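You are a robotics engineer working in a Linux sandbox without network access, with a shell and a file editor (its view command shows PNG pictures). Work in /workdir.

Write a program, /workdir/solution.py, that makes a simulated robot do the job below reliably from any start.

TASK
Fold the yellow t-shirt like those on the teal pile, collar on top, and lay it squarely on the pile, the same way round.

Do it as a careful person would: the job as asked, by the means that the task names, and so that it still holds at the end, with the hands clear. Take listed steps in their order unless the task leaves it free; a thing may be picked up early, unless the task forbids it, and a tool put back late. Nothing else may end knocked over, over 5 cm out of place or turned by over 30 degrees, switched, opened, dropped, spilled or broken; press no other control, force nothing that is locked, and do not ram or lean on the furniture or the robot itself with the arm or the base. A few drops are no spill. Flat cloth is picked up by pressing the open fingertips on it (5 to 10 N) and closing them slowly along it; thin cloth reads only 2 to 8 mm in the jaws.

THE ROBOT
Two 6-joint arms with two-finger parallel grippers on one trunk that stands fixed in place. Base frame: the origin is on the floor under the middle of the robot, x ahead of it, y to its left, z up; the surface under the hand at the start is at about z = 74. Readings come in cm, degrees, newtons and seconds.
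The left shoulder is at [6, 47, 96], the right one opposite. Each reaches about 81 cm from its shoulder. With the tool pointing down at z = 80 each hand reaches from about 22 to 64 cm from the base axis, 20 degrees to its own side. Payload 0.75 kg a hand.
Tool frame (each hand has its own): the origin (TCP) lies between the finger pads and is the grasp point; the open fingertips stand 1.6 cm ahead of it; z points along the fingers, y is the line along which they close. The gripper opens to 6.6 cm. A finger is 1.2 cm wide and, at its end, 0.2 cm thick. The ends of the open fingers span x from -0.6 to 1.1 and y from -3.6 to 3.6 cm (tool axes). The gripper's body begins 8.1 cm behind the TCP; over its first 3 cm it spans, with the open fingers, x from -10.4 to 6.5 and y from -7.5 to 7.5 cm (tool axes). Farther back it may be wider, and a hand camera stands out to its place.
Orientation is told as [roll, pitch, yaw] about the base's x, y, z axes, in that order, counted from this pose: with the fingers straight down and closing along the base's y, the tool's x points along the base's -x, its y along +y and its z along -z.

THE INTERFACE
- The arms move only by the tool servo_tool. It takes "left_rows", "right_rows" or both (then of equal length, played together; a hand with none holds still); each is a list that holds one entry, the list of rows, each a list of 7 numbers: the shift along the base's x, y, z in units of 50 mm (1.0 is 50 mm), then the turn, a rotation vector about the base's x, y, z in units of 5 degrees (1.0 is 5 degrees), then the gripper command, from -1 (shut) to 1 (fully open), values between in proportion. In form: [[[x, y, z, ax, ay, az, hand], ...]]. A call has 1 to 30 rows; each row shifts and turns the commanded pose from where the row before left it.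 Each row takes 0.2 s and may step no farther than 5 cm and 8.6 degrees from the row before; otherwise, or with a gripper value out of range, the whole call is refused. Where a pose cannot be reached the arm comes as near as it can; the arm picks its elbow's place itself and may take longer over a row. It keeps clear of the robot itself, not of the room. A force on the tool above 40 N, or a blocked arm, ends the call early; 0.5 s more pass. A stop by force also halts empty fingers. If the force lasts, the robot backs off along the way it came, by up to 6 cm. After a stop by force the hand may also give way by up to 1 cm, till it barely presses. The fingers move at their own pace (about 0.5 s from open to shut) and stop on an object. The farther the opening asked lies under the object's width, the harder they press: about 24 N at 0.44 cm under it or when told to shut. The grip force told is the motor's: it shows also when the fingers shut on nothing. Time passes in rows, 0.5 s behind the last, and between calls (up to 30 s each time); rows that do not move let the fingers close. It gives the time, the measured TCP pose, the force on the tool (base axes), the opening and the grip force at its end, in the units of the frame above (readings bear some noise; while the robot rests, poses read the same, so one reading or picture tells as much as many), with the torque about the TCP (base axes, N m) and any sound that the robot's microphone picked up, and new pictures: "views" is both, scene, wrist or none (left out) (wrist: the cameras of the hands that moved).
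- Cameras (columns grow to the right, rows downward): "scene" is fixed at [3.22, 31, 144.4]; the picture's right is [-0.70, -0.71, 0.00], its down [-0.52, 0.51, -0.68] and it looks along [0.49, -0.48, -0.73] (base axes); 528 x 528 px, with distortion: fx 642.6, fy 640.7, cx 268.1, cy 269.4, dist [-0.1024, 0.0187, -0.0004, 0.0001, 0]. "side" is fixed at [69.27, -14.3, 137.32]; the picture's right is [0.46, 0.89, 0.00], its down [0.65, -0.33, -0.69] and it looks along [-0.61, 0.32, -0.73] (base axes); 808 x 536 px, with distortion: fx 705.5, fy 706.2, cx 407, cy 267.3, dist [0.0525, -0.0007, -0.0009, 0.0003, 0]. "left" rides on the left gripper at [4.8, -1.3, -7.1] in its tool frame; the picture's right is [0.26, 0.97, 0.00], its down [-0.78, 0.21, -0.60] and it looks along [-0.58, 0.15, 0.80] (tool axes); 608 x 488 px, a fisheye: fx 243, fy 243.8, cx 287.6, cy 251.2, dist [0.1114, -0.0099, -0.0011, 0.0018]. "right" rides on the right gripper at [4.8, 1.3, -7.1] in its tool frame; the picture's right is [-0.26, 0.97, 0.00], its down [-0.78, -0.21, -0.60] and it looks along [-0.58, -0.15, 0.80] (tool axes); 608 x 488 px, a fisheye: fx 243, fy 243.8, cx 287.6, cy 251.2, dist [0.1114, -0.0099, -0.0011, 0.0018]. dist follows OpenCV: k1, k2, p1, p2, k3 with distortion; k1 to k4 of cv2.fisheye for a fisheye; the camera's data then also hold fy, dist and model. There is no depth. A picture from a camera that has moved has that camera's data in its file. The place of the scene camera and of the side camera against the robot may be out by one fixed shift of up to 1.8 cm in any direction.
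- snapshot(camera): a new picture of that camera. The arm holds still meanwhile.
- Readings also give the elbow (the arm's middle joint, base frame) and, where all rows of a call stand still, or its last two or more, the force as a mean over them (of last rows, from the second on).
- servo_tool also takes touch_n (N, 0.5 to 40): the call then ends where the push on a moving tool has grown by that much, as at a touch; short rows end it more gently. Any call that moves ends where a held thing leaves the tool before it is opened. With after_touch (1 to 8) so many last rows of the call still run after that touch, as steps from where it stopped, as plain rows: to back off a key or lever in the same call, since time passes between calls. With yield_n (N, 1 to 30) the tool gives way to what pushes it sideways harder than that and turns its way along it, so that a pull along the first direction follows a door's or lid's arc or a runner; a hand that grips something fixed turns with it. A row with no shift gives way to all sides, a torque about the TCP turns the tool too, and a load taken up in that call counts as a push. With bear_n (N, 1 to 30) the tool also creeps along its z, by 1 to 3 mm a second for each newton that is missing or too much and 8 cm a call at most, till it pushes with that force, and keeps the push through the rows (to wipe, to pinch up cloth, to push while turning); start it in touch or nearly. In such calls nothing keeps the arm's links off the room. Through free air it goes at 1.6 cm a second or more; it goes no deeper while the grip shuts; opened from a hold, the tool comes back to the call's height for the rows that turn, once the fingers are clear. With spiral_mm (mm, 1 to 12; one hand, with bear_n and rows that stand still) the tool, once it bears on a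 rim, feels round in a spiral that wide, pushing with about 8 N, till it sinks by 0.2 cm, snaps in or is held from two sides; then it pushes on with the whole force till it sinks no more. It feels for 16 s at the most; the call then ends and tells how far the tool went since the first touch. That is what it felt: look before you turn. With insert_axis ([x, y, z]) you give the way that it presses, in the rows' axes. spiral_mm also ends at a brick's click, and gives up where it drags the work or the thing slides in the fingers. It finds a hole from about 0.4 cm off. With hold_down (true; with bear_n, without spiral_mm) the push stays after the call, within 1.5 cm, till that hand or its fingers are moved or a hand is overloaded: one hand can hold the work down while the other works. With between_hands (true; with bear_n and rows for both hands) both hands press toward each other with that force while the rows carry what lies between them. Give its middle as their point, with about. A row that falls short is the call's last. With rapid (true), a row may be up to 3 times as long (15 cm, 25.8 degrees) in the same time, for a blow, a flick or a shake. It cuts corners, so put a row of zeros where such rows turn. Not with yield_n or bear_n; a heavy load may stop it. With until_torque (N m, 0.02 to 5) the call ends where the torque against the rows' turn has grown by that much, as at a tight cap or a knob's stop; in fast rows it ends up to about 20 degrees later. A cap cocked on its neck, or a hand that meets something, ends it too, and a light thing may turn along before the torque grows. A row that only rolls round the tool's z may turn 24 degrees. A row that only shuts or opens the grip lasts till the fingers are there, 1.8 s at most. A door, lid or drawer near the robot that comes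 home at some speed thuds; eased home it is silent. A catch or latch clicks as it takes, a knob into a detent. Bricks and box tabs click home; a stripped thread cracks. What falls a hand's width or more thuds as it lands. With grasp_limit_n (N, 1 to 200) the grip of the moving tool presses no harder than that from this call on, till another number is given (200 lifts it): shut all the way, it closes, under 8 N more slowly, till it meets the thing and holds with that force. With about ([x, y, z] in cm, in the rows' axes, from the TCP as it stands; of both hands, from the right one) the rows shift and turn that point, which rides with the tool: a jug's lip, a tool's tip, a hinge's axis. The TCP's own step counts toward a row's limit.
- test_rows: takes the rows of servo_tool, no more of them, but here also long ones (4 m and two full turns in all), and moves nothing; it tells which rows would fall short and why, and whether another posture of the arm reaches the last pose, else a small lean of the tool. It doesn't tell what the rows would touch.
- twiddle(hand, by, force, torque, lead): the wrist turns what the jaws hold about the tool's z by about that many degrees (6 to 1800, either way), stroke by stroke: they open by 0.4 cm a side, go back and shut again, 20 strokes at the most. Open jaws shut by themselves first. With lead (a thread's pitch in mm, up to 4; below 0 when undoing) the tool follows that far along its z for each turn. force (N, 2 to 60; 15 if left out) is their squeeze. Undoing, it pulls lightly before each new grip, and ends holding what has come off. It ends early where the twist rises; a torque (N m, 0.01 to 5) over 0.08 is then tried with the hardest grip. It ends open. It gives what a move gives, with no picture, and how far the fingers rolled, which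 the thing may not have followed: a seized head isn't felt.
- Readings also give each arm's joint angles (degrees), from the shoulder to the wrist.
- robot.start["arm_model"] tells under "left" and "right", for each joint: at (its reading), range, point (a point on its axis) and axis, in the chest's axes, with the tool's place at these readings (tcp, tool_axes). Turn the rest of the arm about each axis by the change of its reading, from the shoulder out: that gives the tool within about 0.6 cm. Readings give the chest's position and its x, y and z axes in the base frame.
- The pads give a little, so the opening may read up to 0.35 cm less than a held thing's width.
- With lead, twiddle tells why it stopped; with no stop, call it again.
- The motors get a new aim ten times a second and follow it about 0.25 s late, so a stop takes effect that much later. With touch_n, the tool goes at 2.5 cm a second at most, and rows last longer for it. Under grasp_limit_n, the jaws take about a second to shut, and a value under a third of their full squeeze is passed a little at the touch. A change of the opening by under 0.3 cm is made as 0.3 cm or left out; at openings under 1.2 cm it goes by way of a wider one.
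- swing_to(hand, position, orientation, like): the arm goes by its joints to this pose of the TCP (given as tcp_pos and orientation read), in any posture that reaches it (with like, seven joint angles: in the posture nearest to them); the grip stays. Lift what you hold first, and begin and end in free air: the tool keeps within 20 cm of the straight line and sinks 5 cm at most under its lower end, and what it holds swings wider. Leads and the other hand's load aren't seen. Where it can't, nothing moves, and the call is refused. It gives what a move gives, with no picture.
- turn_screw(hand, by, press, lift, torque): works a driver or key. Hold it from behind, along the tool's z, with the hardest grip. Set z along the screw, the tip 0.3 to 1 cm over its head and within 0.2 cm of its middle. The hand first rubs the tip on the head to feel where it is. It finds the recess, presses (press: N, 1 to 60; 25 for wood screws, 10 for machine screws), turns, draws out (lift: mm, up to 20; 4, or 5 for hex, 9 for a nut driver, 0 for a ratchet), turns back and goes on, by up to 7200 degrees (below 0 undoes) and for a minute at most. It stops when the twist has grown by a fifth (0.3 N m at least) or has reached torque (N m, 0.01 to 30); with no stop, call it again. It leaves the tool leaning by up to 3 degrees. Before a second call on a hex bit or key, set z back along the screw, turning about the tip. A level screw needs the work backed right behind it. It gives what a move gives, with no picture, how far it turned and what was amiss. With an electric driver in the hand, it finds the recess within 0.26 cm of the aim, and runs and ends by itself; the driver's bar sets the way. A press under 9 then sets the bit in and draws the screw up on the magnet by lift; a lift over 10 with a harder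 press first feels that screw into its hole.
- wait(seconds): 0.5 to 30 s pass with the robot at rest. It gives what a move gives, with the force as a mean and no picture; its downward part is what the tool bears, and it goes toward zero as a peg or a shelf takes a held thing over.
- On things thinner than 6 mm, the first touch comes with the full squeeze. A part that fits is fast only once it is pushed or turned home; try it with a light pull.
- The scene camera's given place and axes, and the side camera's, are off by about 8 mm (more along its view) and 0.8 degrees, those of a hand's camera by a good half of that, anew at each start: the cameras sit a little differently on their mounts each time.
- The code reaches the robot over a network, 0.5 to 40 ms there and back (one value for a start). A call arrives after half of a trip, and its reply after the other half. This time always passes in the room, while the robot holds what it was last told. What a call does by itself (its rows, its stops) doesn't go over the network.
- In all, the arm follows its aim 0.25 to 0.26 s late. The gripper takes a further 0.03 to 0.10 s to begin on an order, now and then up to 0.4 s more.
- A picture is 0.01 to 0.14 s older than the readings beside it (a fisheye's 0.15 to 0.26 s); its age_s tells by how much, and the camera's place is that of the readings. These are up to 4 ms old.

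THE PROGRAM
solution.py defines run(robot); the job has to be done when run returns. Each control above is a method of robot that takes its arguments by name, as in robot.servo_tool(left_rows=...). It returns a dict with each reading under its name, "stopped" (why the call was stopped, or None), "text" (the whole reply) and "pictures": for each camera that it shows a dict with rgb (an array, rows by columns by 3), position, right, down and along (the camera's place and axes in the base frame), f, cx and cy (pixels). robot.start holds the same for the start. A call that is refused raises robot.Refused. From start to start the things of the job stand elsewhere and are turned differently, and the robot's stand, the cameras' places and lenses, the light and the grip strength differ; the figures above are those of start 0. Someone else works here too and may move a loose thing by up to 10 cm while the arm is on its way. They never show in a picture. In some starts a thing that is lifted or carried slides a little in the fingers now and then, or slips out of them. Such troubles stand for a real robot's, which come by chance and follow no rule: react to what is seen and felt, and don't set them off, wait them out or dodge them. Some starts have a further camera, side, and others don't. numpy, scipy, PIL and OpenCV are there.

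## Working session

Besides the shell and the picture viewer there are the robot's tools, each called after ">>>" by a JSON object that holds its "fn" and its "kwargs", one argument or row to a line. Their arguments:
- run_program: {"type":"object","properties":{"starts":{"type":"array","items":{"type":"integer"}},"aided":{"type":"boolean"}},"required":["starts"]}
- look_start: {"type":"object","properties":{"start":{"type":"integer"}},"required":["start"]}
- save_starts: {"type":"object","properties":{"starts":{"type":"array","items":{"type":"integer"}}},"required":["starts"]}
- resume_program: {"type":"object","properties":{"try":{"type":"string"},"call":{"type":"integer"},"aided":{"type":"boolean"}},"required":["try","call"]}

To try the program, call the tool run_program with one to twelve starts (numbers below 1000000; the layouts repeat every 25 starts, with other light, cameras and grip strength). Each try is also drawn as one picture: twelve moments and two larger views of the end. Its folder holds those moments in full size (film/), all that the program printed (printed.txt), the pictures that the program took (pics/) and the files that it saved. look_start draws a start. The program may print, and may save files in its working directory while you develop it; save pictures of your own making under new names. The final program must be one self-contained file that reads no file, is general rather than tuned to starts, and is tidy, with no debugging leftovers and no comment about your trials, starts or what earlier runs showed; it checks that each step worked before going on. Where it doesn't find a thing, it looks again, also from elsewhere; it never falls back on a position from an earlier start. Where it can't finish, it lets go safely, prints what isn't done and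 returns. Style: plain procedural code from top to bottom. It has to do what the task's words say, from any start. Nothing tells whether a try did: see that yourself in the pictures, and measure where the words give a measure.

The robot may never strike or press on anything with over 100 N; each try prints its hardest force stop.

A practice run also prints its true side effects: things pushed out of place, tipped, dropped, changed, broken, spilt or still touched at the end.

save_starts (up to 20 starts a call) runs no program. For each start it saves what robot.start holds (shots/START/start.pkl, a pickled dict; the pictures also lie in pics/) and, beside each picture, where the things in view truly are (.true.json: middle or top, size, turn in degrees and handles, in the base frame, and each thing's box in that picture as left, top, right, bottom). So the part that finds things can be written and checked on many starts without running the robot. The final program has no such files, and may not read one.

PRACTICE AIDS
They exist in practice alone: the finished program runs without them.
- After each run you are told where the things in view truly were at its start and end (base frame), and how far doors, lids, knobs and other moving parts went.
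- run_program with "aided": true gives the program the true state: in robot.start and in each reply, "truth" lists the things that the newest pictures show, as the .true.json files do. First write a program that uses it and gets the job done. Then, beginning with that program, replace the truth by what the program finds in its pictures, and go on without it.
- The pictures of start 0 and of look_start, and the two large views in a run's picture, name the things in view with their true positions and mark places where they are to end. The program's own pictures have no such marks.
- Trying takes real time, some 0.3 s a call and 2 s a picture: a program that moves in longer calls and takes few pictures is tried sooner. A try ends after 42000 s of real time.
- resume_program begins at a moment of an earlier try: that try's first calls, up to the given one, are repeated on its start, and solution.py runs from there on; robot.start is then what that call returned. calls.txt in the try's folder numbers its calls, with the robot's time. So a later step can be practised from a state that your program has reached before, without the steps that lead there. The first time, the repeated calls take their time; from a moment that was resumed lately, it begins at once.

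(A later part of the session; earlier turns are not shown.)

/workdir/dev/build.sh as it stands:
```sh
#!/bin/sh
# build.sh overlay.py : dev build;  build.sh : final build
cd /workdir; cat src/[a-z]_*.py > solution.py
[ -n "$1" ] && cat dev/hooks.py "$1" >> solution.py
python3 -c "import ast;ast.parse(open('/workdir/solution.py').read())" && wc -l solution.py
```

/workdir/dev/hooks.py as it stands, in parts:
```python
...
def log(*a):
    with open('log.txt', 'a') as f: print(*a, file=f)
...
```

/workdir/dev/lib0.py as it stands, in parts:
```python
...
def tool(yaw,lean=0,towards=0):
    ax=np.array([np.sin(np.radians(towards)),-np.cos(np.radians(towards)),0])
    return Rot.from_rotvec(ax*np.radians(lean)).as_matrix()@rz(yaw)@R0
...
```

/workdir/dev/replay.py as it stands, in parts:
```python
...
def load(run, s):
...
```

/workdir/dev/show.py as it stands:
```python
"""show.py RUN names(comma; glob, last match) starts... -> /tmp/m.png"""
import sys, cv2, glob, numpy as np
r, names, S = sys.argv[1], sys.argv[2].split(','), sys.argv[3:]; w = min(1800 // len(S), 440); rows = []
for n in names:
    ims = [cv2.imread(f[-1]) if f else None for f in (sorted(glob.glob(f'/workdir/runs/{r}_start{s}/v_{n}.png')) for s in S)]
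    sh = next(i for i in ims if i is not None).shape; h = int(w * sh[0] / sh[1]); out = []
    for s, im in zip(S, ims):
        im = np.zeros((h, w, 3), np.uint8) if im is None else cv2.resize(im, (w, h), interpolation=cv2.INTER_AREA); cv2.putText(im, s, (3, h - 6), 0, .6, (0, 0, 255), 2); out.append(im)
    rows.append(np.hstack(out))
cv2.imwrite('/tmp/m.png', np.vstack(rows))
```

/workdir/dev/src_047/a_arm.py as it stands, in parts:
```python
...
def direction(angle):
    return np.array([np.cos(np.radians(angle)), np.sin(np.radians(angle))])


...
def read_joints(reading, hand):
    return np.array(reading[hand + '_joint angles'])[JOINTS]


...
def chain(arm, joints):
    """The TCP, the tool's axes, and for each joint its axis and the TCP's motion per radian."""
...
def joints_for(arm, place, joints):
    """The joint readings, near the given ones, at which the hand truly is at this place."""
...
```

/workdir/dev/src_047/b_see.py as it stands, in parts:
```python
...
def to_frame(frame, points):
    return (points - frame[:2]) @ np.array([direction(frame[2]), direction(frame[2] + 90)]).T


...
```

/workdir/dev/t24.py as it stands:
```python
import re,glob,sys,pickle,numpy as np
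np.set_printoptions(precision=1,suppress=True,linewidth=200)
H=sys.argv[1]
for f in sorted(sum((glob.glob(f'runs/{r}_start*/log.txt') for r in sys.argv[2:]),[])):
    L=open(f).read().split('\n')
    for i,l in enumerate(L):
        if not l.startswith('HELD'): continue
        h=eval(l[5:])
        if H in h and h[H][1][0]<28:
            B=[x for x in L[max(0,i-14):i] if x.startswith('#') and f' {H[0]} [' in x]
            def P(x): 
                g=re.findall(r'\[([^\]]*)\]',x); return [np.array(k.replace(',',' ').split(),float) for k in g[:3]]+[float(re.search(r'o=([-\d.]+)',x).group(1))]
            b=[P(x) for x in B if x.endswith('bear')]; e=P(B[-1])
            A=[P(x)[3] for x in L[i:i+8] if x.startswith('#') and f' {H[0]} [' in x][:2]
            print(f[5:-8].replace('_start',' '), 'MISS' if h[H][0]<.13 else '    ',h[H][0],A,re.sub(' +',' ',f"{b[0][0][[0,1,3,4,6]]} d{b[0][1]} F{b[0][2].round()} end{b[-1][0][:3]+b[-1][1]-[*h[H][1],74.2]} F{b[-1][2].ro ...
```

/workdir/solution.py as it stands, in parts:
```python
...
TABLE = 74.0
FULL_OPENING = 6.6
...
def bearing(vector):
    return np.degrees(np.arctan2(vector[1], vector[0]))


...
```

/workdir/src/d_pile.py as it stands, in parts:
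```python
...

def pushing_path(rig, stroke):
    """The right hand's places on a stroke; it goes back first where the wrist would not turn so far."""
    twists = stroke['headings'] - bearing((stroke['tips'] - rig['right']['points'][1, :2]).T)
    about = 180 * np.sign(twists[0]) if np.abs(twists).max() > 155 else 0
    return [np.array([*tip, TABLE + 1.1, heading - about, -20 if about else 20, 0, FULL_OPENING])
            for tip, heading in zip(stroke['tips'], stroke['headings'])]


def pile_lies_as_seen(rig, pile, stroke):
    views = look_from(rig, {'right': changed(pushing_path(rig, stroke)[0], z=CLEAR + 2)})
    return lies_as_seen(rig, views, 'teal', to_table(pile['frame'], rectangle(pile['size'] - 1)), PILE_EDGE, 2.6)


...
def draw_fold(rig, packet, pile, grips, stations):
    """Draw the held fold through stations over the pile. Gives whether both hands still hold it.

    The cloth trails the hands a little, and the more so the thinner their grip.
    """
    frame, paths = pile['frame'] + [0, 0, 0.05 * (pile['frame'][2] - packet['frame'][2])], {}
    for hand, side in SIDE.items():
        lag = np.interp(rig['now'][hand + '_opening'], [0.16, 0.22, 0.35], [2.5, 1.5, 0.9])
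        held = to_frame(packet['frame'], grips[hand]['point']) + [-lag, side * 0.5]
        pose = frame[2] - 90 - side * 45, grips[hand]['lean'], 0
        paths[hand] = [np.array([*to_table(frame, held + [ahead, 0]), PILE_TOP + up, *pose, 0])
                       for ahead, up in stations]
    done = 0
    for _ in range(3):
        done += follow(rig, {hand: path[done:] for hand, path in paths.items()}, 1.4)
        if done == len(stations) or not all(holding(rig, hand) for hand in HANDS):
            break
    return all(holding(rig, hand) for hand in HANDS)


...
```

View /tmp/m.png

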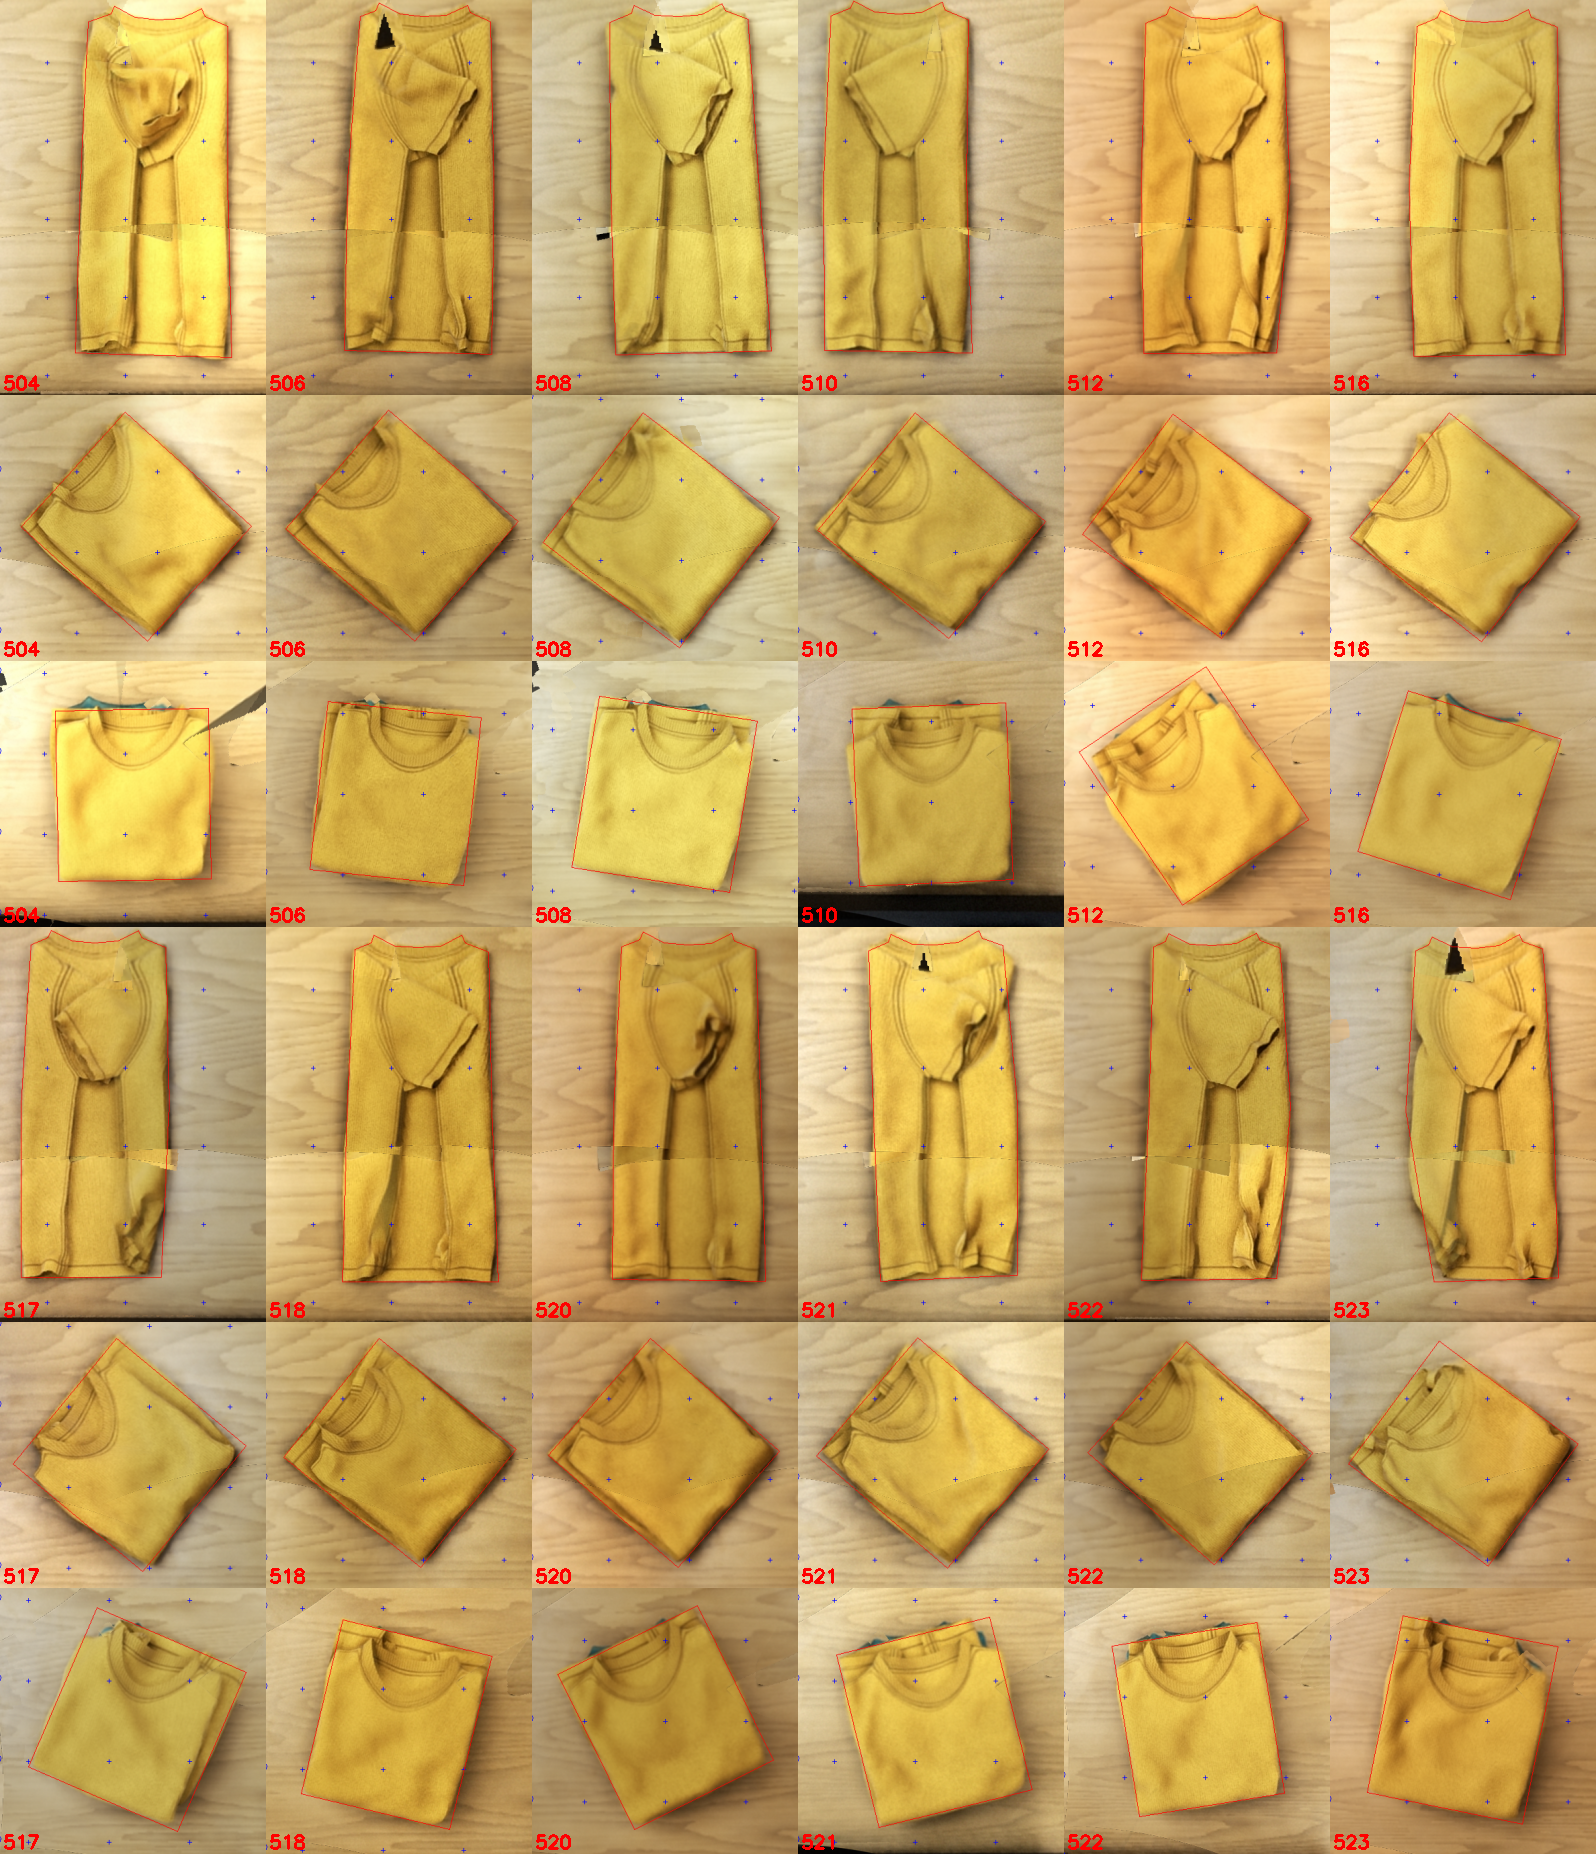

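```bash
cd /workdir && python3 - <<'E'
import glob,pickle,re
exec(''.join(open(f).read() for f in sorted(glob.glob('/workdir/src/*.py'))))
np.set_printoptions(precision=1,suppress=True,linewidth=200)
d=pickle.load(open('runs/054_start512/end1.pkl','rb')); rig=d['rig']; arm=rig['right']; print(arm['range'].T, arm['flaws'])
j=read_joints(rig['now'],'right')
for lean in (20,10,0):
  for z in (89,80.2,77,75.1):
    p=np.array([29.5,-32.6,z,34,lean,0,6.6]); jj=joints_for(arm,p,j); tcp,tool=chain(arm,jj)[:2]
    print(lean,z,jj,tcp,np.linalg.norm(tcp-20*tool[:,2]-arm['points'][1]).round(1))
# all strokes so far: span at start
rows=[]
for f in sorted(glob.glob('runs/0[2-5]*_*/log.txt')):
    L=open(f).read().split('\n')
    for i,l in enumerate(L):
        if l.startswith('STROKE'):
            v=[float(x) for x in re.findall(r'-?\d+\.?\d*',l)]
            if len(v)!=10: continue
            tip=np.array(v[7:9]); h=v[9]; w=tip-7.4*direction(h)-[6,-47]
            t=[x[:170] for x in L[i+1:i+8] if 'TEXT' in x and 'stops so far' not in x[:40]]
            rows.append((np.linalg.norm(w).round(1),f[5:18],tip,h,t[:1]))
for r in sorted(rows,key=lambda r:r[0])[:22]: print(*r)
print(len(rows)); print([r for r in rows if r[4]][:10])
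print()
for f in sorted(glob.glob('runs/054_*/log.txt')):
    s=open(f).read(); held=re.findall(r"HELD.*",s)[-1]; o=re.findall(r"\(([\d.]+),",held)
    a=pickle.load(open(f[:-7]+'end1.pkl','rb')); p=pickle.load(open(sorted(glob.glob(f[:-7]+'packet*.pkl'))[-1],'rb'))['packet']
    print(f[14:17],o,round(p['frame'][2]-a['pile']['frame'][2],1),'->',round(a['packet']['frame'][2]-a['pile']['frame'][2],1),to_frame(a['pile']['frame'],a['packet']['frame'][:2]),a['packet']['size']-p['size'],a['pile']['size'], re.findall(r'edge (\w) \S+ (\S+)',s)[-6:])
E
```

```text
[[-175. -104.    2. -175. -105. -175.]
 [ 175.   70.  178.  175.  126.  175.]] [-0.4 -0.9 -0.1  0.3  0.1 -0.3 -0.2 -0.5  0.9  0.8 -0.9  0.  -0.2 -0.1  0.4]
20 89 [ 30.8 -19.2 143.4   1.2  36.4  -4.9] [ 29.2 -32.9  90.6] 24.5
20 80.2 [ 30.8  -1.7 150.5   5.2  11.8  -9.2] [ 29.2 -32.7  81.7] 21.1
20 77 [ 30.8   6.8 151.4  34.3   2.8 -38.4] [ 29.2 -32.5  78.4] 20.6
20 75.1 [ 30.8  12.2 151.4 -18.3  -3.2  14.1] [ 29.2 -32.7  76.5] 20.6
10 89 [ 31.3 -13.2 135.9  -0.2  48.   -3.4] [ 29.5 -32.8  90.6] 28.1
10 80.2 [ 31.3   1.5 142.8   0.3  26.3  -4. ] [ 29.4 -32.7  81.7] 24.8
10 77 [ 31.3   8.5 143.9   0.8  18.3  -4.5] [ 29.4 -32.6  78.5] 24.3
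10 75.1 [ 31.3  12.9 144.1   1.4  13.6  -5.1] [ 29.4 -32.6  76.6] 24.2
0 89 [ 31.7  -6.6 128.5  -0.8  58.9  -2.6] [ 29.7 -32.7  90.7] 31.5
0 80.2 [ 31.7   6.3 135.   -0.8  39.4  -2.6] [ 29.7 -32.6  81.8] 28.5
0 77 [ 31.7  12.3 136.   -0.8  32.4  -2.6] [ 29.7 -32.5  78.6] 28.1
0 75.1 [ 31.7  16.1 136.2  -0.8  28.3  -2.6] [ 29.7 -32.5  76.6] 28.0
14.9 029_start119/ [ 27.6 -45.7] 23.0 []
19.5 029_start101/ [ 29.1 -33.7] 19.0 []
20.2 054_start512/ [ 29.5 -32.6] 34.0 ["   TEXT 215 3 None right hand out of reach, approached as far as the arm can: row 3 (row 3: the arm can't take that pose from this posture; short by 1.5 cm and 2.0 degree"]
20.2 054_start520/ [ 33.1 -46.9] 18.0 []
20.6 036_start120/ [ 33.5 -46.8] 18.0 []
20.6 054_start506/ [ 29.4 -33.9] 1.0 []
20.7 031_start106/ [ 28.3 -33.8] -8.0 []
20.9 036_start134/ [ 33.  -47.7] 29.0 []
21.0 054_start517/ [ 29.1 -36. ] -19.0 []
21.2 036_start112/ [ 29.3 -32.6] 3.0 []
21.3 031_start106/ [ 28.9 -33.7] -9.0 ['   TEXT 197 3 stopped in row 3 (right hand): the force on the tool passed its limit at 62 N (the readings are from after the stop); the commanded pose is now the measured']
22.0 036_start144/ [ 31.7 -48.2] 50.0 []
22.3 028_start1/lo [ 31.4 -33.4] 4.0 []
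22.9 029_start124/ [ 31.7 -46.1] 62.0 []
23.7 028_start24/l [ 32.9 -43.4] 63.0 []
24.0 028_start10/l [ 27.2 -49.8] 94.0 []
25.9 036_start135/ [ 34.3 -51.1] 53.0 []
26.6 029_start110/ [ 34.2 -52.6] 55.0 []
27.0 031_start113/ [ 34.2 -47.7] 71.0 []
27.0 031_start113/ [ 34.3 -47.6] 71.0 []
27.0 054_start510/ [ 34.5 -52.5] 56.0 []
27.8 036_start429/ [ 34.7 -43.4] 81.0 []
230
[(np.float64(45.5), '028_start10/l', array([ 23.2, -11.1]), -72.0, ["   TEXT 169 11 None right hand out of reach, approached as far as the arm can: row 11 (row 11: the arm would meet the robot's body; short by 0.9 cm and 0.0 degrees)"]), (np.float64(45.5), '028_start10/l', array([ 23.3, -11.1]), -72.0, ["   TEXT 208 11 None right hand out of reach, approached as far as the arm can: row 11 (row 11: the arm would meet the robot's body; short by 0.6 cm and 0.0 degrees)"]), (np.float64(45.3), '028_start10/l', array([ 23.2, -11.2]), -71.0, ["   TEXT 247 11 None right hand out of reach, approached as far as the arm can: row 11 (row 11: the arm would meet the robot's body; short by 0.8 cm and 0.0 degrees)"]), (np.float64(45.3), '028_start10/l', array([ 23.2, -11.2]), -71.0, ["   TEXT 286 11 None right hand out of reach, approached as far as the arm can: row 11 (row 11: the arm would meet the robot's body; short by 0.8 cm and 0.0 degrees)"]), (np.float64(45.3), '028_start10/l', array([ 23.2, -11.2]), -71.0, ["   TEXT 325 11 None right hand out of reach, approached as far as the arm can: row 11 (row 11: the arm would meet the robot's body; short by 1.0 cm and 0.0 degrees)"]), (np.float64(45.3), '028_start10/l', array([ 23.3, -11.2]), -71.0, ["   TEXT 364 11 None right hand out of reach, approached as far as the arm can: row 11 (row 11: the arm would meet the robot's body; short by 1.3 cm and 0.0 degrees)"]), (np.float64(45.3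), '028_start10/l', array([ 23.2, -11.2]), -71.0, ["   TEXT 402 11 None right hand out of reach, approached as far as the arm can: row 11 (row 11: the arm would meet the robot's body; short by 0.9 cm and 0.0 degrees)"]), (np.float64(39.4), '028_start21/l', array([ 27. , -17.9]), -59.0, ["   TEXT 176 14 None right hand out of reach, approached as far as the arm can: row 14 (row 14: the arm would meet the robot's body; short by 0.9 cm and 0.0 degrees)"]), (np.float64(21.3), '031_start106/', array([ 28.9, -33.7]), -9.0, ['   TEXT 197 3 stopped in row 3 (right hand): the force on the tool passed its limit at 62 N (the readings are from after the stop); the commanded pose is now the measured']), (np.float64(34.3), '036_start135/', array([ 28.4, -28.1]), -87.0, ['   TEXT 160 17 stopped in row 17 (right hand): the force on the tool passed its limit at 40 N (the readings are from after the stop); the commanded pose is now the measur'])]

504 ['0.21', '0.71'] 18.2 -> 0.5 [-1.3 -0.3] [ 0.1 -0.1] [23.2 19. ] [('l', '0.1'), ('l', '-0.6'), ('l', '-0.4'), ('r', '-0.2'), ('r', '-0.8'), ('r', '-0.5')]
506 ['0.34', '0.37'] 15.5 -> 5.6 [-0.6 -0.1] [0.1 0.1] [23.2 18.8] [('l', '-0.1'), ('l', '-0.3'), ('l', '-0.4'), ('r', '0.3'), ('r', '-0.5'), ('r', '-0.3')]
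508 ['0.36', '0.62'] 16.6 -> 3.9 [-0.8 -0.2] [ 0.3 -0. ] [23.2 19.1] [('l', '0.2'), ('l', '-0.2'), ('l', '-0.3'), ('r', '0.2'), ('r', '-0.7'), ('r', '-0.5')]
510 ['0.47', '0.62'] 19.6 -> 1.8 [-0.4  0. ] [1.2 0.5] [23.4 18.9] [('l', '0.1'), ('l', '-0.7'), ('l', '-0.5'), ('r', '0.0'), ('r', '-0.2'), ('r', '-0.4')]
512 ['0.38', '0.43'] 19.1 -> 3.7 [-0.7  0.4] [0.6 0.4] [22.8 18.7] [('l', '0.1'), ('l', '0.1'), ('l', '-0.2'), ('r', '0.0'), ('r', '0.1'), ('r', '-0.3')]
516 ['0.31', '0.45'] 17.0 -> 0.9 [-1.2 -0.1] [0.3 0.3] [23.2 18.9] [('l', '0.1'), ('l', '-0.4'), ('l', '-0.3'), ('r', '0.2'), ('r', '-0.2'), ('r', '-0.3')]
517 ['0.41', '0.75'] 18.2 -> 2.4 [-0.7  0.4] [0.8 0.4] [23.1 18.9] [('l', '0.8'), ('l', '-0.6'), ('l', '-0.3'), ('r', '0.0'), ('r', '-1.0'), ('r', '-0.6')]
518 ['0.43', '0.46'] 18.3 -> 1.8 [-1.   0.1] [0.3 0.1] [23.1 18.8] [('l', '0.2'), ('l', '-0.2'), ('l', '-0.2'), ('r', '0.3'), ('r', '-0.2'), ('r', '-0.5')]
520 ['0.39', '0.81'] 16.3 -> 4.0 [-1.  -0.1] [0.2 0.1] [23.  18.9] [('l', '0.3'), ('l', '-0.4'), ('l', '-0.5'), ('r', '0.1'), ('r', '-0.2'), ('r', '-0.4')]
521 ['0.26', '0.33'] 25.9 -> 3.2 [-1.   0.3] [0.7 0.6] [23.1 19. ] [('l', '-0.1'), ('l', '-0.2'), ('l', '-0.2'), ('r', '0.2'), ('r', '-0.2'), ('r', '-0.3')]
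522 ['0.2', '0.75'] 20.6 -> 3.5 [-1.   0.4] [0.6 0.1] [23.  18.9] [('l', '-0.1'), ('l', '0.4'), ('l', '-0.1'), ('r', '-0.1'), ('r', '-0.4'), ('r', '-0.1')]
523 ['0.44', '0.78'] 23.0 -> 3.6 [-0.6  0.5] [0.9 0.8] [23.  18.7] [('l', '0.5'), ('l', '-0.4'), ('l', '-0.3'), ('r', '0.0'), ('r', '-0.2'), ('r', '-0.7')]
```

```bash
cd /workdir && python3 dev/show.py 037 'strip*' 206 210 215 204 221 217 && cp /tmp/m.png /tmp/m1.png; python3 dev/show.py 037 'strip*' 219 224 214 201 209 208; python3 - <<'E'
import cv2,numpy as np,glob
rows=[cv2.imread('/tmp/m1.png'),cv2.imread('/tmp/m.png')]
ims=[]
for d in sorted(glob.glob('/workdir/runs/036_*')):
    f=sorted(glob.glob(d+'/top2_*.png'))
    im=cv2.imread(f[0]); m=(im[:,:,0]<90)&(im[:,:,2]>140); c=int(np.clip(np.nonzero(m[100:560])[1].mean(),150,306))
    im=cv2.resize(im[24:630,c-150:c+150],(150,303),interpolation=cv2.INTER_AREA); cv2.putText(im,d[-3:],(3,297),0,.6,(0,0,255),2); ims.append(im)
cv2.imwrite('/tmp/m.png',np.vstack(rows+[np.hstack(ims)]))
E
for f in runs/054_*/log.txt; do grep "truth end1" $f | grep -o "'top_z': [0-9.]*"; done | tr '\n' ' '; for f in runs/036_*/log.txt; do grep "truth end1" $f | grep -o "'top_z': [0-9.]*"; done | tr '\n' ' '; python3 dev/t24.py left 031 036 054 | tail -50
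```

```text
'top_z': 81.3 'top_z': 81.4 'top_z': 81.3 'top_z': 81.3 'top_z': 81.6 'top_z': 81.2 'top_z': 81.7 'top_z': 81.2 'top_z': 81.5 'top_z': 81.3 'top_z': 81.5 'top_z': 82.0 'top_z': 81.6 'top_z': 81.2 'top_z': 81.4 'top_z': 81.1 'top_z': 81.5 'top_z': 81.4 'top_z': 81.1 'top_z': 81.6 'top_z': 81.1 'top_z': 81.7 'top_z': 81.2 031 100      0.22 [0.22, 0.22] [ 26.2 -11.8 49. -30. 3.5] d[ 0.1 -0.4 0.2] F[-4. 8. 8.] end[-0.2 -0.8 0.3] F[ 4. -11. 9.] o0.22
031 102      0.17 [0.17, 0.17] [ 25.4 -10.2 45. -25. 3.4] d[ 0.3 -0.5 -0.3] F[-3. 7. 8.] end[-0.1 -0.7 -0.1] F[ 3. -10. 8.] o0.32
031 105      0.22 [0.22, 0.22] [ 27.4 -14.6 65. -32.5 5.4] d[ 0.4 -0.6 0.3] F[-3. 8. 8.] end[ 0.6 -0.7 0.4] F[ 4. -10. 8.] o0.22
031 106      0.24 [0.24, 0.24] [ 26.6 -10.1 45. -25. 3.1] d[ 0.2 -0.6 -0. ] F[-3. 7. 7.] end[-0.2 -0.8 0.2] F[ 4. -11. 8.] o0.24
031 107      0.26 [0.26, 0.26] [ 26.2 -13.2 57. -29.5 4.7] d[ 0.2 -0.7 -0. ] F[-3. 8. 8.] end[-0.1 -0.8 0.2] F[ 4. -10. 10.] o0.26
031 108      0.21 [0.18, 0.18] [ 26.3 -11.9 51. -29. 3.5] d[ 0.2 -0.6 0.4] F[-5. 7. 9.] end[-0.1 -0.9 0.5] F[ 4. -10. 8.] o0.24
031 109      0.18 [0.14, 0.14] [ 25.5 -11. 45. -27. 3.7] d[ 0.1 -0.6 0.1] F[-5. 10. 9.] end[-0.4 -0.8 0.4] F[ 4. -10. 9.] o0.18
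031 111      0.25 [0.25, 0.25] [ 25.9 -12.1 51. -28.5 3.6] d[ 0. -0.5 0.2] F[-4. 10. 9.] end[-0.4 -0.7 0.2] F[ 4. -10. 10.] o0.25
031 113      0.2 [0.17, 0.17] [ 25.3 -8. 45. -25. 3. ] d[ 0.2 -0.7 -0.2] F[-3. 8. 8.] end[-0.3 -1. 0. ] F[ 3. -10. 9.] o0.2
031 114      0.23 [0.23, 0.23] [ 25.9 -11.8 49. -29. 3.5] d[ 0.2 -0.5 0.2] F[-3. 10. 8.] end[-0.2 -0.8 0.4] F[ 4. -11. 9.] o0.25
031 116      0.21 [0.19, 0.19] [ 25.2 -10.4 45. -25. 3.3] d[ 0.1 -0.8 0.4] F[-1. 1. 7.] end[-0.3 -0.8 0.5] F[ 3. -11. 9.] o0.22
031 123      0.25 [0.23, 0.23] [ 27.3 -14.6 65. -32.5 4.9] d[ 0.5 -0.5 -0.3] F[-4. 9. 7.] end[ 0.7 -0.5 -0.2] F[ 5. -10. 8.] o0.25
036 112      0.24 [0.14, 0.14] [ 26.1 -12.2 53. -28. 3.6] d[ 0.2 -0.7 0.1] F[-4. 8. 9.] end[-0.2 -0.9 0.2] F[ 3. -10. 9.] o0.26
036 115      0.21 [0.2, 0.2] [ 25.9 -11.6 49. -28. 3.3] d[ 0.2 -0.6 -0.1] F[-3. 6. 8.] end[-0.2 -0.8 0. ] F[ 4. -9. 9.] o0.21
036 118      0.21 [0.17, 0.17] [ 26. -12. 51. -28. 3.6] d[ 0.1 -0.6 -0.4] F[-2. 4. 8.] end[-0.2 -0.9 -0.2] F[ 3. -10. 8.] o0.21
036 120      0.2 [0.17, 0.17] [ 26.1 -11.4 49. -26.5 3.3] d[ 0. -0.8 0. ] F[-4. 8. 8.] end[-0.4 -0.9 0.2] F[ 3. -10. 9.] o0.2
036 122      0.23 [0.2, 0.2] [ 25.3 -10.1 45. -25. 3.4] d[ 0. -0.5 -0.1] F[-2. 5. 8.] end[-0.4 -0.8 0.2] F[ 4. -11. 10.] o0.23
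036 131      0.16 [0.13, 0.13] [ 26.5 -9.9 45. -25. 3. ] d[ 0.3 -0.4 0.3] F[-4. 10. 8.] end[-0.3 -0.7 0.5] F[ 4. -10. 9.] o0.16
036 133      0.17 [0.15, 0.15] [ 26.6 -11.8 51. -29. 3.3] d[ 0.2 -0.5 0.1] F[-4. 8. 8.] end[-0.2 -0.8 0.3] F[ 4. -10. 7.] o0.17
036 134      0.18 [0.14, 0.14] [ 25.1 -10.9 45. -25. 3.6] d[-0. -0.5 -0.1] F[-4. 9. 9.] end[-0.2 -0.8 0.1] F[ 3. -11. 9.] o0.18
036 135      0.32 [0.32, 0.32] [ 25.4 -11.5 49. -25.5 3.4] d[ 0.1 -0.5 0. ] F[-3. 8. 8.] end[-0.3 -0.7 0.2] F[ 4. -10. 8.] o0.32
036 141      0.25 [0.25, 0.25] [ 25. -10.3 45. -25. 3.1] d[ 0.2 -0.3 0.3] F[-3. 9. 9.] end[-0.3 -0.7 0.6] F[ 3. -11. 9.] o0.25
036 144      0.29 [0.29, 0.29] [ 26.5 -12.1 51. -31. 3.3] d[ 0. -0.4 0.7] F[-4. 7. 8.] end[-0.2 -0.7 0.8] F[ 5. -12. 9.] o0.3
036 429      0.23 [0.2, 0.2] [ 26. -9.7 45. -25. 3.2] d[ 0.2 -0.6 0.2] F[-1. 6. 7.] end[-0.5 -0.8 0.3] F[ 4. -10. 8.] o0.23
054 504      0.17 [0.15, 0.15] [ 26.1 -9.1 45. -25. 3.2] d[ 0.4 -0.6 0.1] F[ 0. -0. 8.] end[ 0. -0.7 0.2] F[ 4. -10. 10.] o0.17
054 506      0.14 [0.14, 0.14] [ 26.7 -9.8 45. -25. 3. ] d[ 0.3 -0.5 0.4] F[-5. 9. 8.] end[-0.2 -0.8 0.5] F[ 2. -9. 9.] o0.17
054 508      0.2 [0.17, 0.17] [ 26.2 -11.6 49. -29. 3.2] d[ 0.2 -0.4 0.1] F[-3. 10. 7.] end[-0.1 -0.9 0.3] F[ 3. -9. 10.] o0.2
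054 510      0.15 [0.15, 0.15] [ 24.7 -11.1 45. -25. 3.2] d[ 0.3 -0.7 0.4] F[-3. 8. 11.] end[-0.3 -0.8 0.6] F[ 5. -10. 8.] o0.15
054 512      0.22 [0.22, 0.22] [ 25.9 -11.7 49. -28.5 3.3] d[ 0.1 -0.6 0.1] F[-4. 9. 8.] end[-0.3 -0.9 0.3] F[ 4. -10. 9.] o0.22
054 516      0.2 [0.17, 0.17] [ 25.3 -10.4 45. -25. 3.1] d[ 0.2 -0.5 0. ] F[-2. 8. 8.] end[-0.2 -1. 0.2] F[ 4. -11. 10.] o0.2
054 517      0.2 [0.2, 0.2] [ 24.6 -11. 45. -25. 3.2] d[ 0.3 -0.6 -0.3] F[-4. 8. 10.] end[-0.3 -1. 0. ] F[ 4. -10. 9.] o0.2
054 518      0.2 [0.2, 0.2] [ 26.2 -11.8 51. -27.5 3.6] d[ 0.1 -0.5 -0.2] F[-4. 7. 8.] end[-0.1 -0.9 -0.1] F[ 3. -10. 7.] o0.2
054 520      0.2 [0.17, 0.17] [ 26. -11. 45. -29.5 3.2] d[ 0.1 -0.5 0.2] F[-3. 6. 8.] end[-0.2 -0.7 0.4] F[ 2. -10. 10.] o0.2
054 521      0.23 [0.23, 0.23] [ 25.4 -8.8 45. -25. 3.6] d[ 0.2 -0.4 0.1] F[-4. 8. 9.] end[-0.2 -0.9 0.3] F[ 5. -10. 9.] o0.23
054 522      0.26 [0.26, 0.26] [ 24.8 -9.9 45. -25. 3.5] d[-0.1 -0.5 -0.1] F[-3. 8. 9.] end[-0.4 -0.8 0. ] F[ 3. -10. 8.] o0.27
054 523      0.28 [0.25, 0.25] [ 27.4 -14. 65. -30. 5.3] d[ 0.4 -0.5 0.1] F[-4. 9. 8.] end[ 0.6 -0.6 0.3] F[ 4. -10. 9.] o0.3
```

View /tmp/m.png

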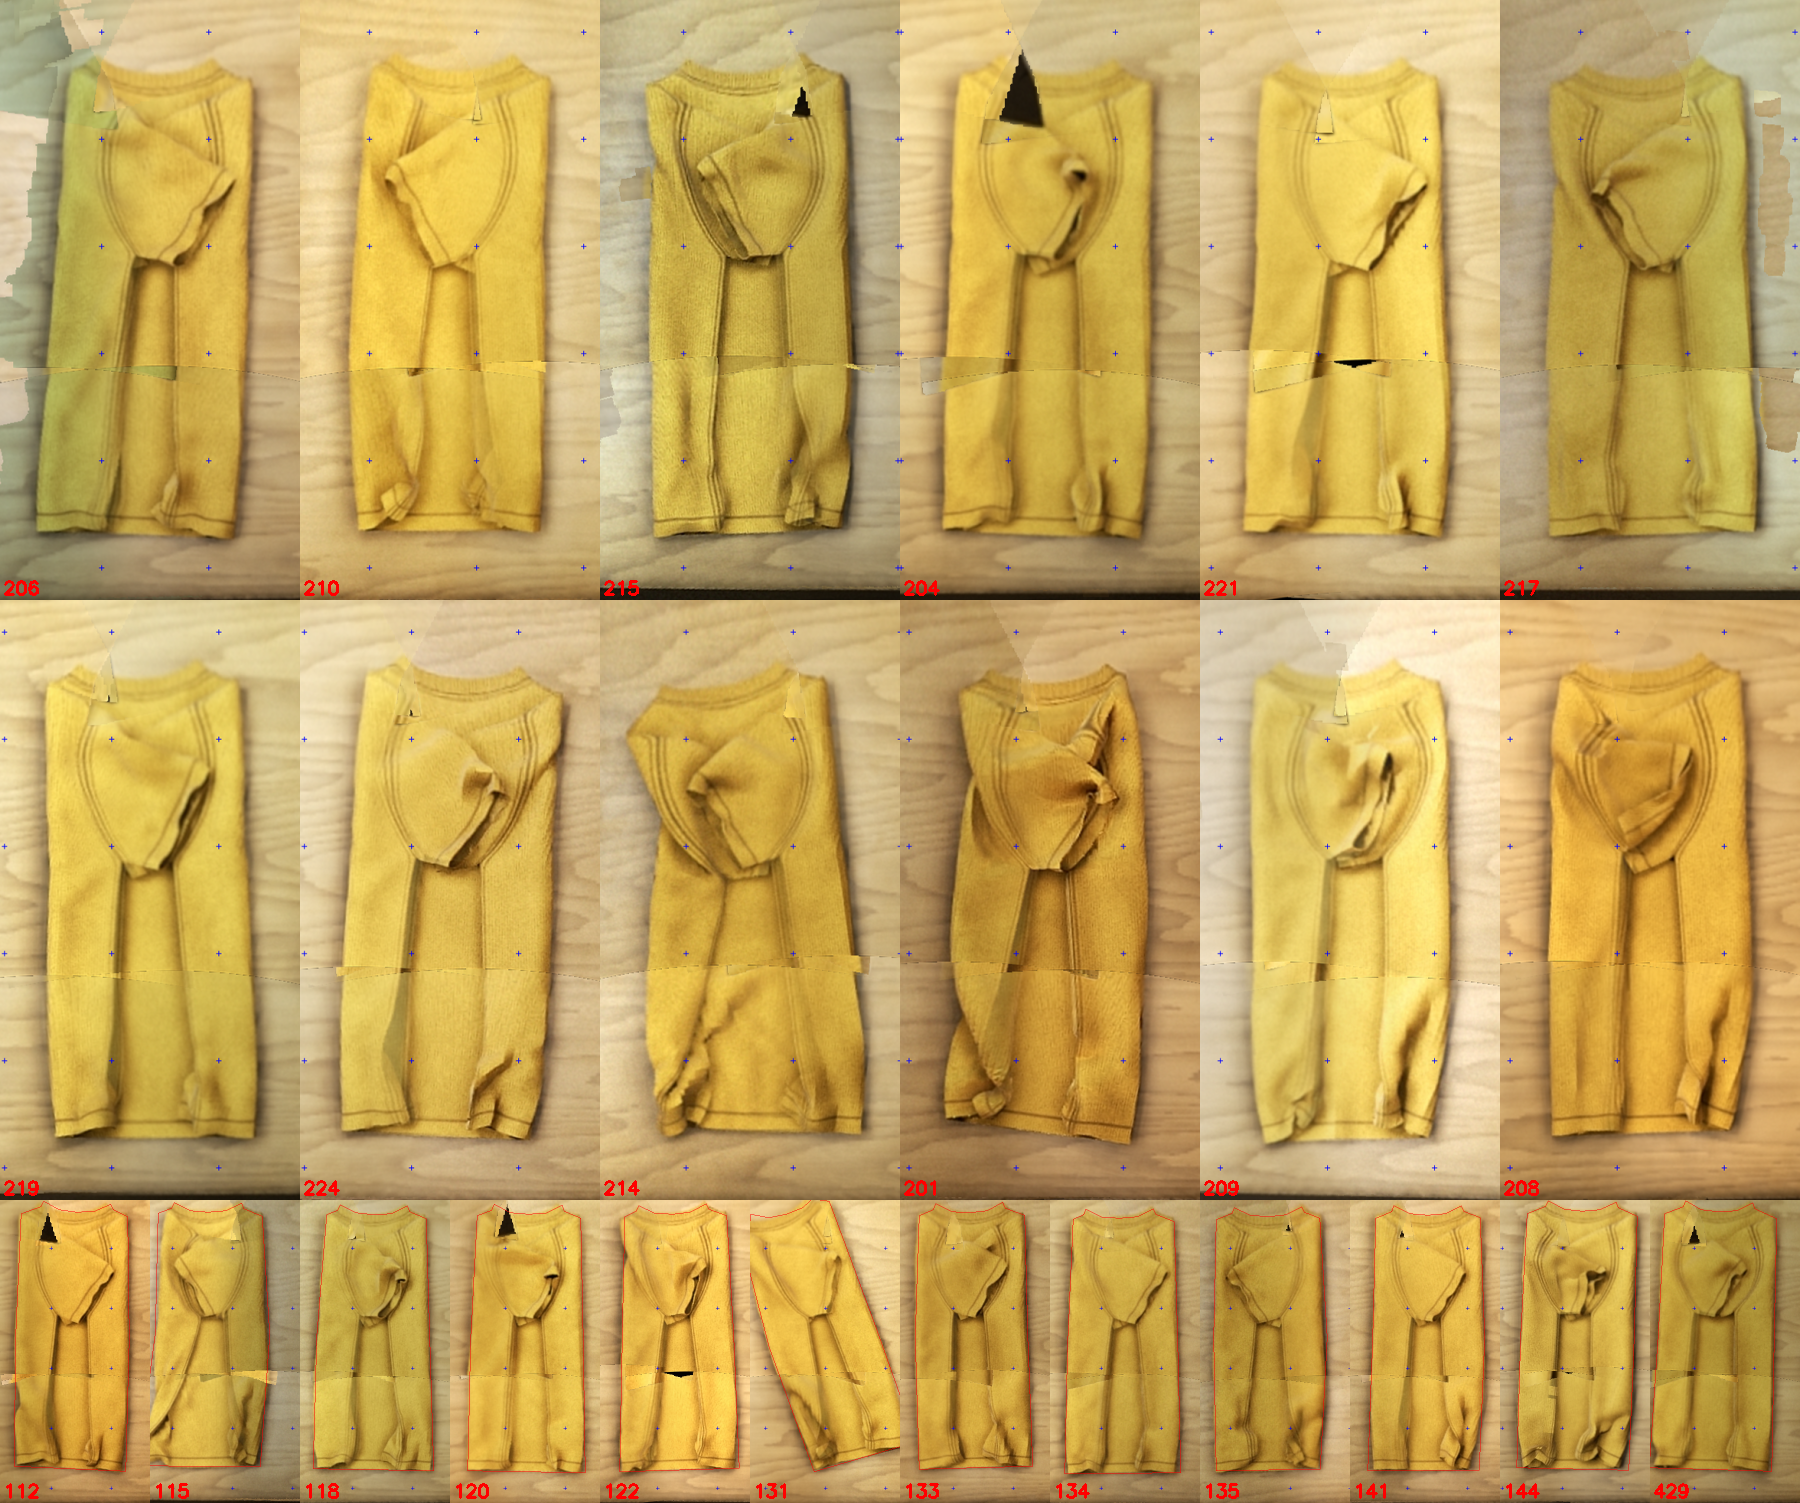

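```bash
cd /workdir && python3 - <<'E'
p='src/d_pile.py'; s=open(p).read()
old=s[s.index("def pushing_path("):s.index("def pile_lies_as_seen")]
new='''def wrist_bend(rig, place):
    """How far the right wrist bends down at a place; a straight wrist cannot turn the hand freely."""
    roll, bend = joints_for(rig['right'], place, read_joints(rig['now'], 'right'))[3:5]
    return bend * direction(roll)[0]


def pushing_path(rig, stroke):
    """The right hand's places on a stroke; it goes back first where the wrist would not turn so far."""
    twists = stroke['headings'] - bearing((stroke['tips'] - rig['right']['points'][1, :2]).T)
    about = 180 * np.sign(twists[0]) if np.abs(twists).max() > 155 else 0
    for lean in (20, 16, 12, 8, 4):
        path = [np.array([*tip, TABLE + 1.1, heading - about, -lean if about else lean, 0, FULL_OPENING])
                for tip, heading in zip(stroke['tips'], stroke['headings'])]
        if all(wrist_bend(rig, place) > 9 for place in path):
            break
    return path


'''
s=s.replace(old,new)
s=s.replace("0.05 * (pile['frame'][2] - packet['frame'][2])","0.17 * (pile['frame'][2] - packet['frame'][2])").replace("[2.5, 1.5, 0.9])","[2.1, 1.1, 0.55])")
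open(p,'w').write(s)
E
dev/build.sh && python3 dev/lint.py x | grep -v "^unused"; python3 - <<'E'
import glob,pickle,re,collections
exec(open('/workdir/solution.py').read())
np.set_printoptions(precision=1,suppress=True,linewidth=200)
rig=pickle.load(open('runs/054_start512/end1.pkl','rb'))['rig']; C=collections.Counter()
for f in sorted(glob.glob('runs/0[3-5]*_*/log.txt')+glob.glob('runs/029*/log.txt')):
    for l in open(f):
        if l.startswith('STROKE'):
            v=[float(x) for x in re.findall(r'-?\d+\.?\d*',l)]
            if len(v)!=10: continue
            p=pushing_path(rig,{'tips':np.array([v[7:9]]),'headings':np.array([v[9]])})[0]; C[p[4]]+=1
            if abs(p[4])<20: print(f[5:17],p,wrist_bend(rig,p).round(1))
print(C)
E
```

```text
1288 solution.py
never used ['ARMPIT', 'run']
long []
029_start101 [ 29.1 -33.7  75.1  19.   12.    0.    6.6] 9.8
029_start119 [ 27.6 -45.7  75.1  23.    8.    0.    6.6] 11.4
031_start106 [ 28.9 -33.7  75.1  -9.   16.    0.    6.6] 9.3
031_start106 [ 28.3 -33.8  75.1  -8.   12.    0.    6.6] 13.1
036_start112 [ 29.3 -32.6  75.1   3.   12.    0.    6.6] 12.7
036_start120 [ 33.5 -46.8  75.1  18.   12.    0.    6.6] 11.4
036_start134 [ 33.  -47.7  75.1  29.   12.    0.    6.6] 12.8
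054_start506 [ 29.4 -33.9  75.1   1.   12.    0.    6.6] 12.1
054_start512 [ 29.5 -32.6  75.1  34.   12.    0.    6.6] 10.4
054_start517 [ 29.1 -36.   75.1 -19.   16.    0.    6.6] 10.2
054_start520 [ 33.1 -46.9  75.1  18.   12.    0.    6.6] 11.0
Counter({np.float64(20.0): 140, np.float64(-20.0): 20, np.float64(12.0): 8, np.float64(16.0): 2, np.float64(8.0): 1})
```

```bash
cd /workdir && cp -r src dev/src_055; md5sum solution.py
```

```text
9727ddcd842f6dbae50fe9076e740385  solution.py
```

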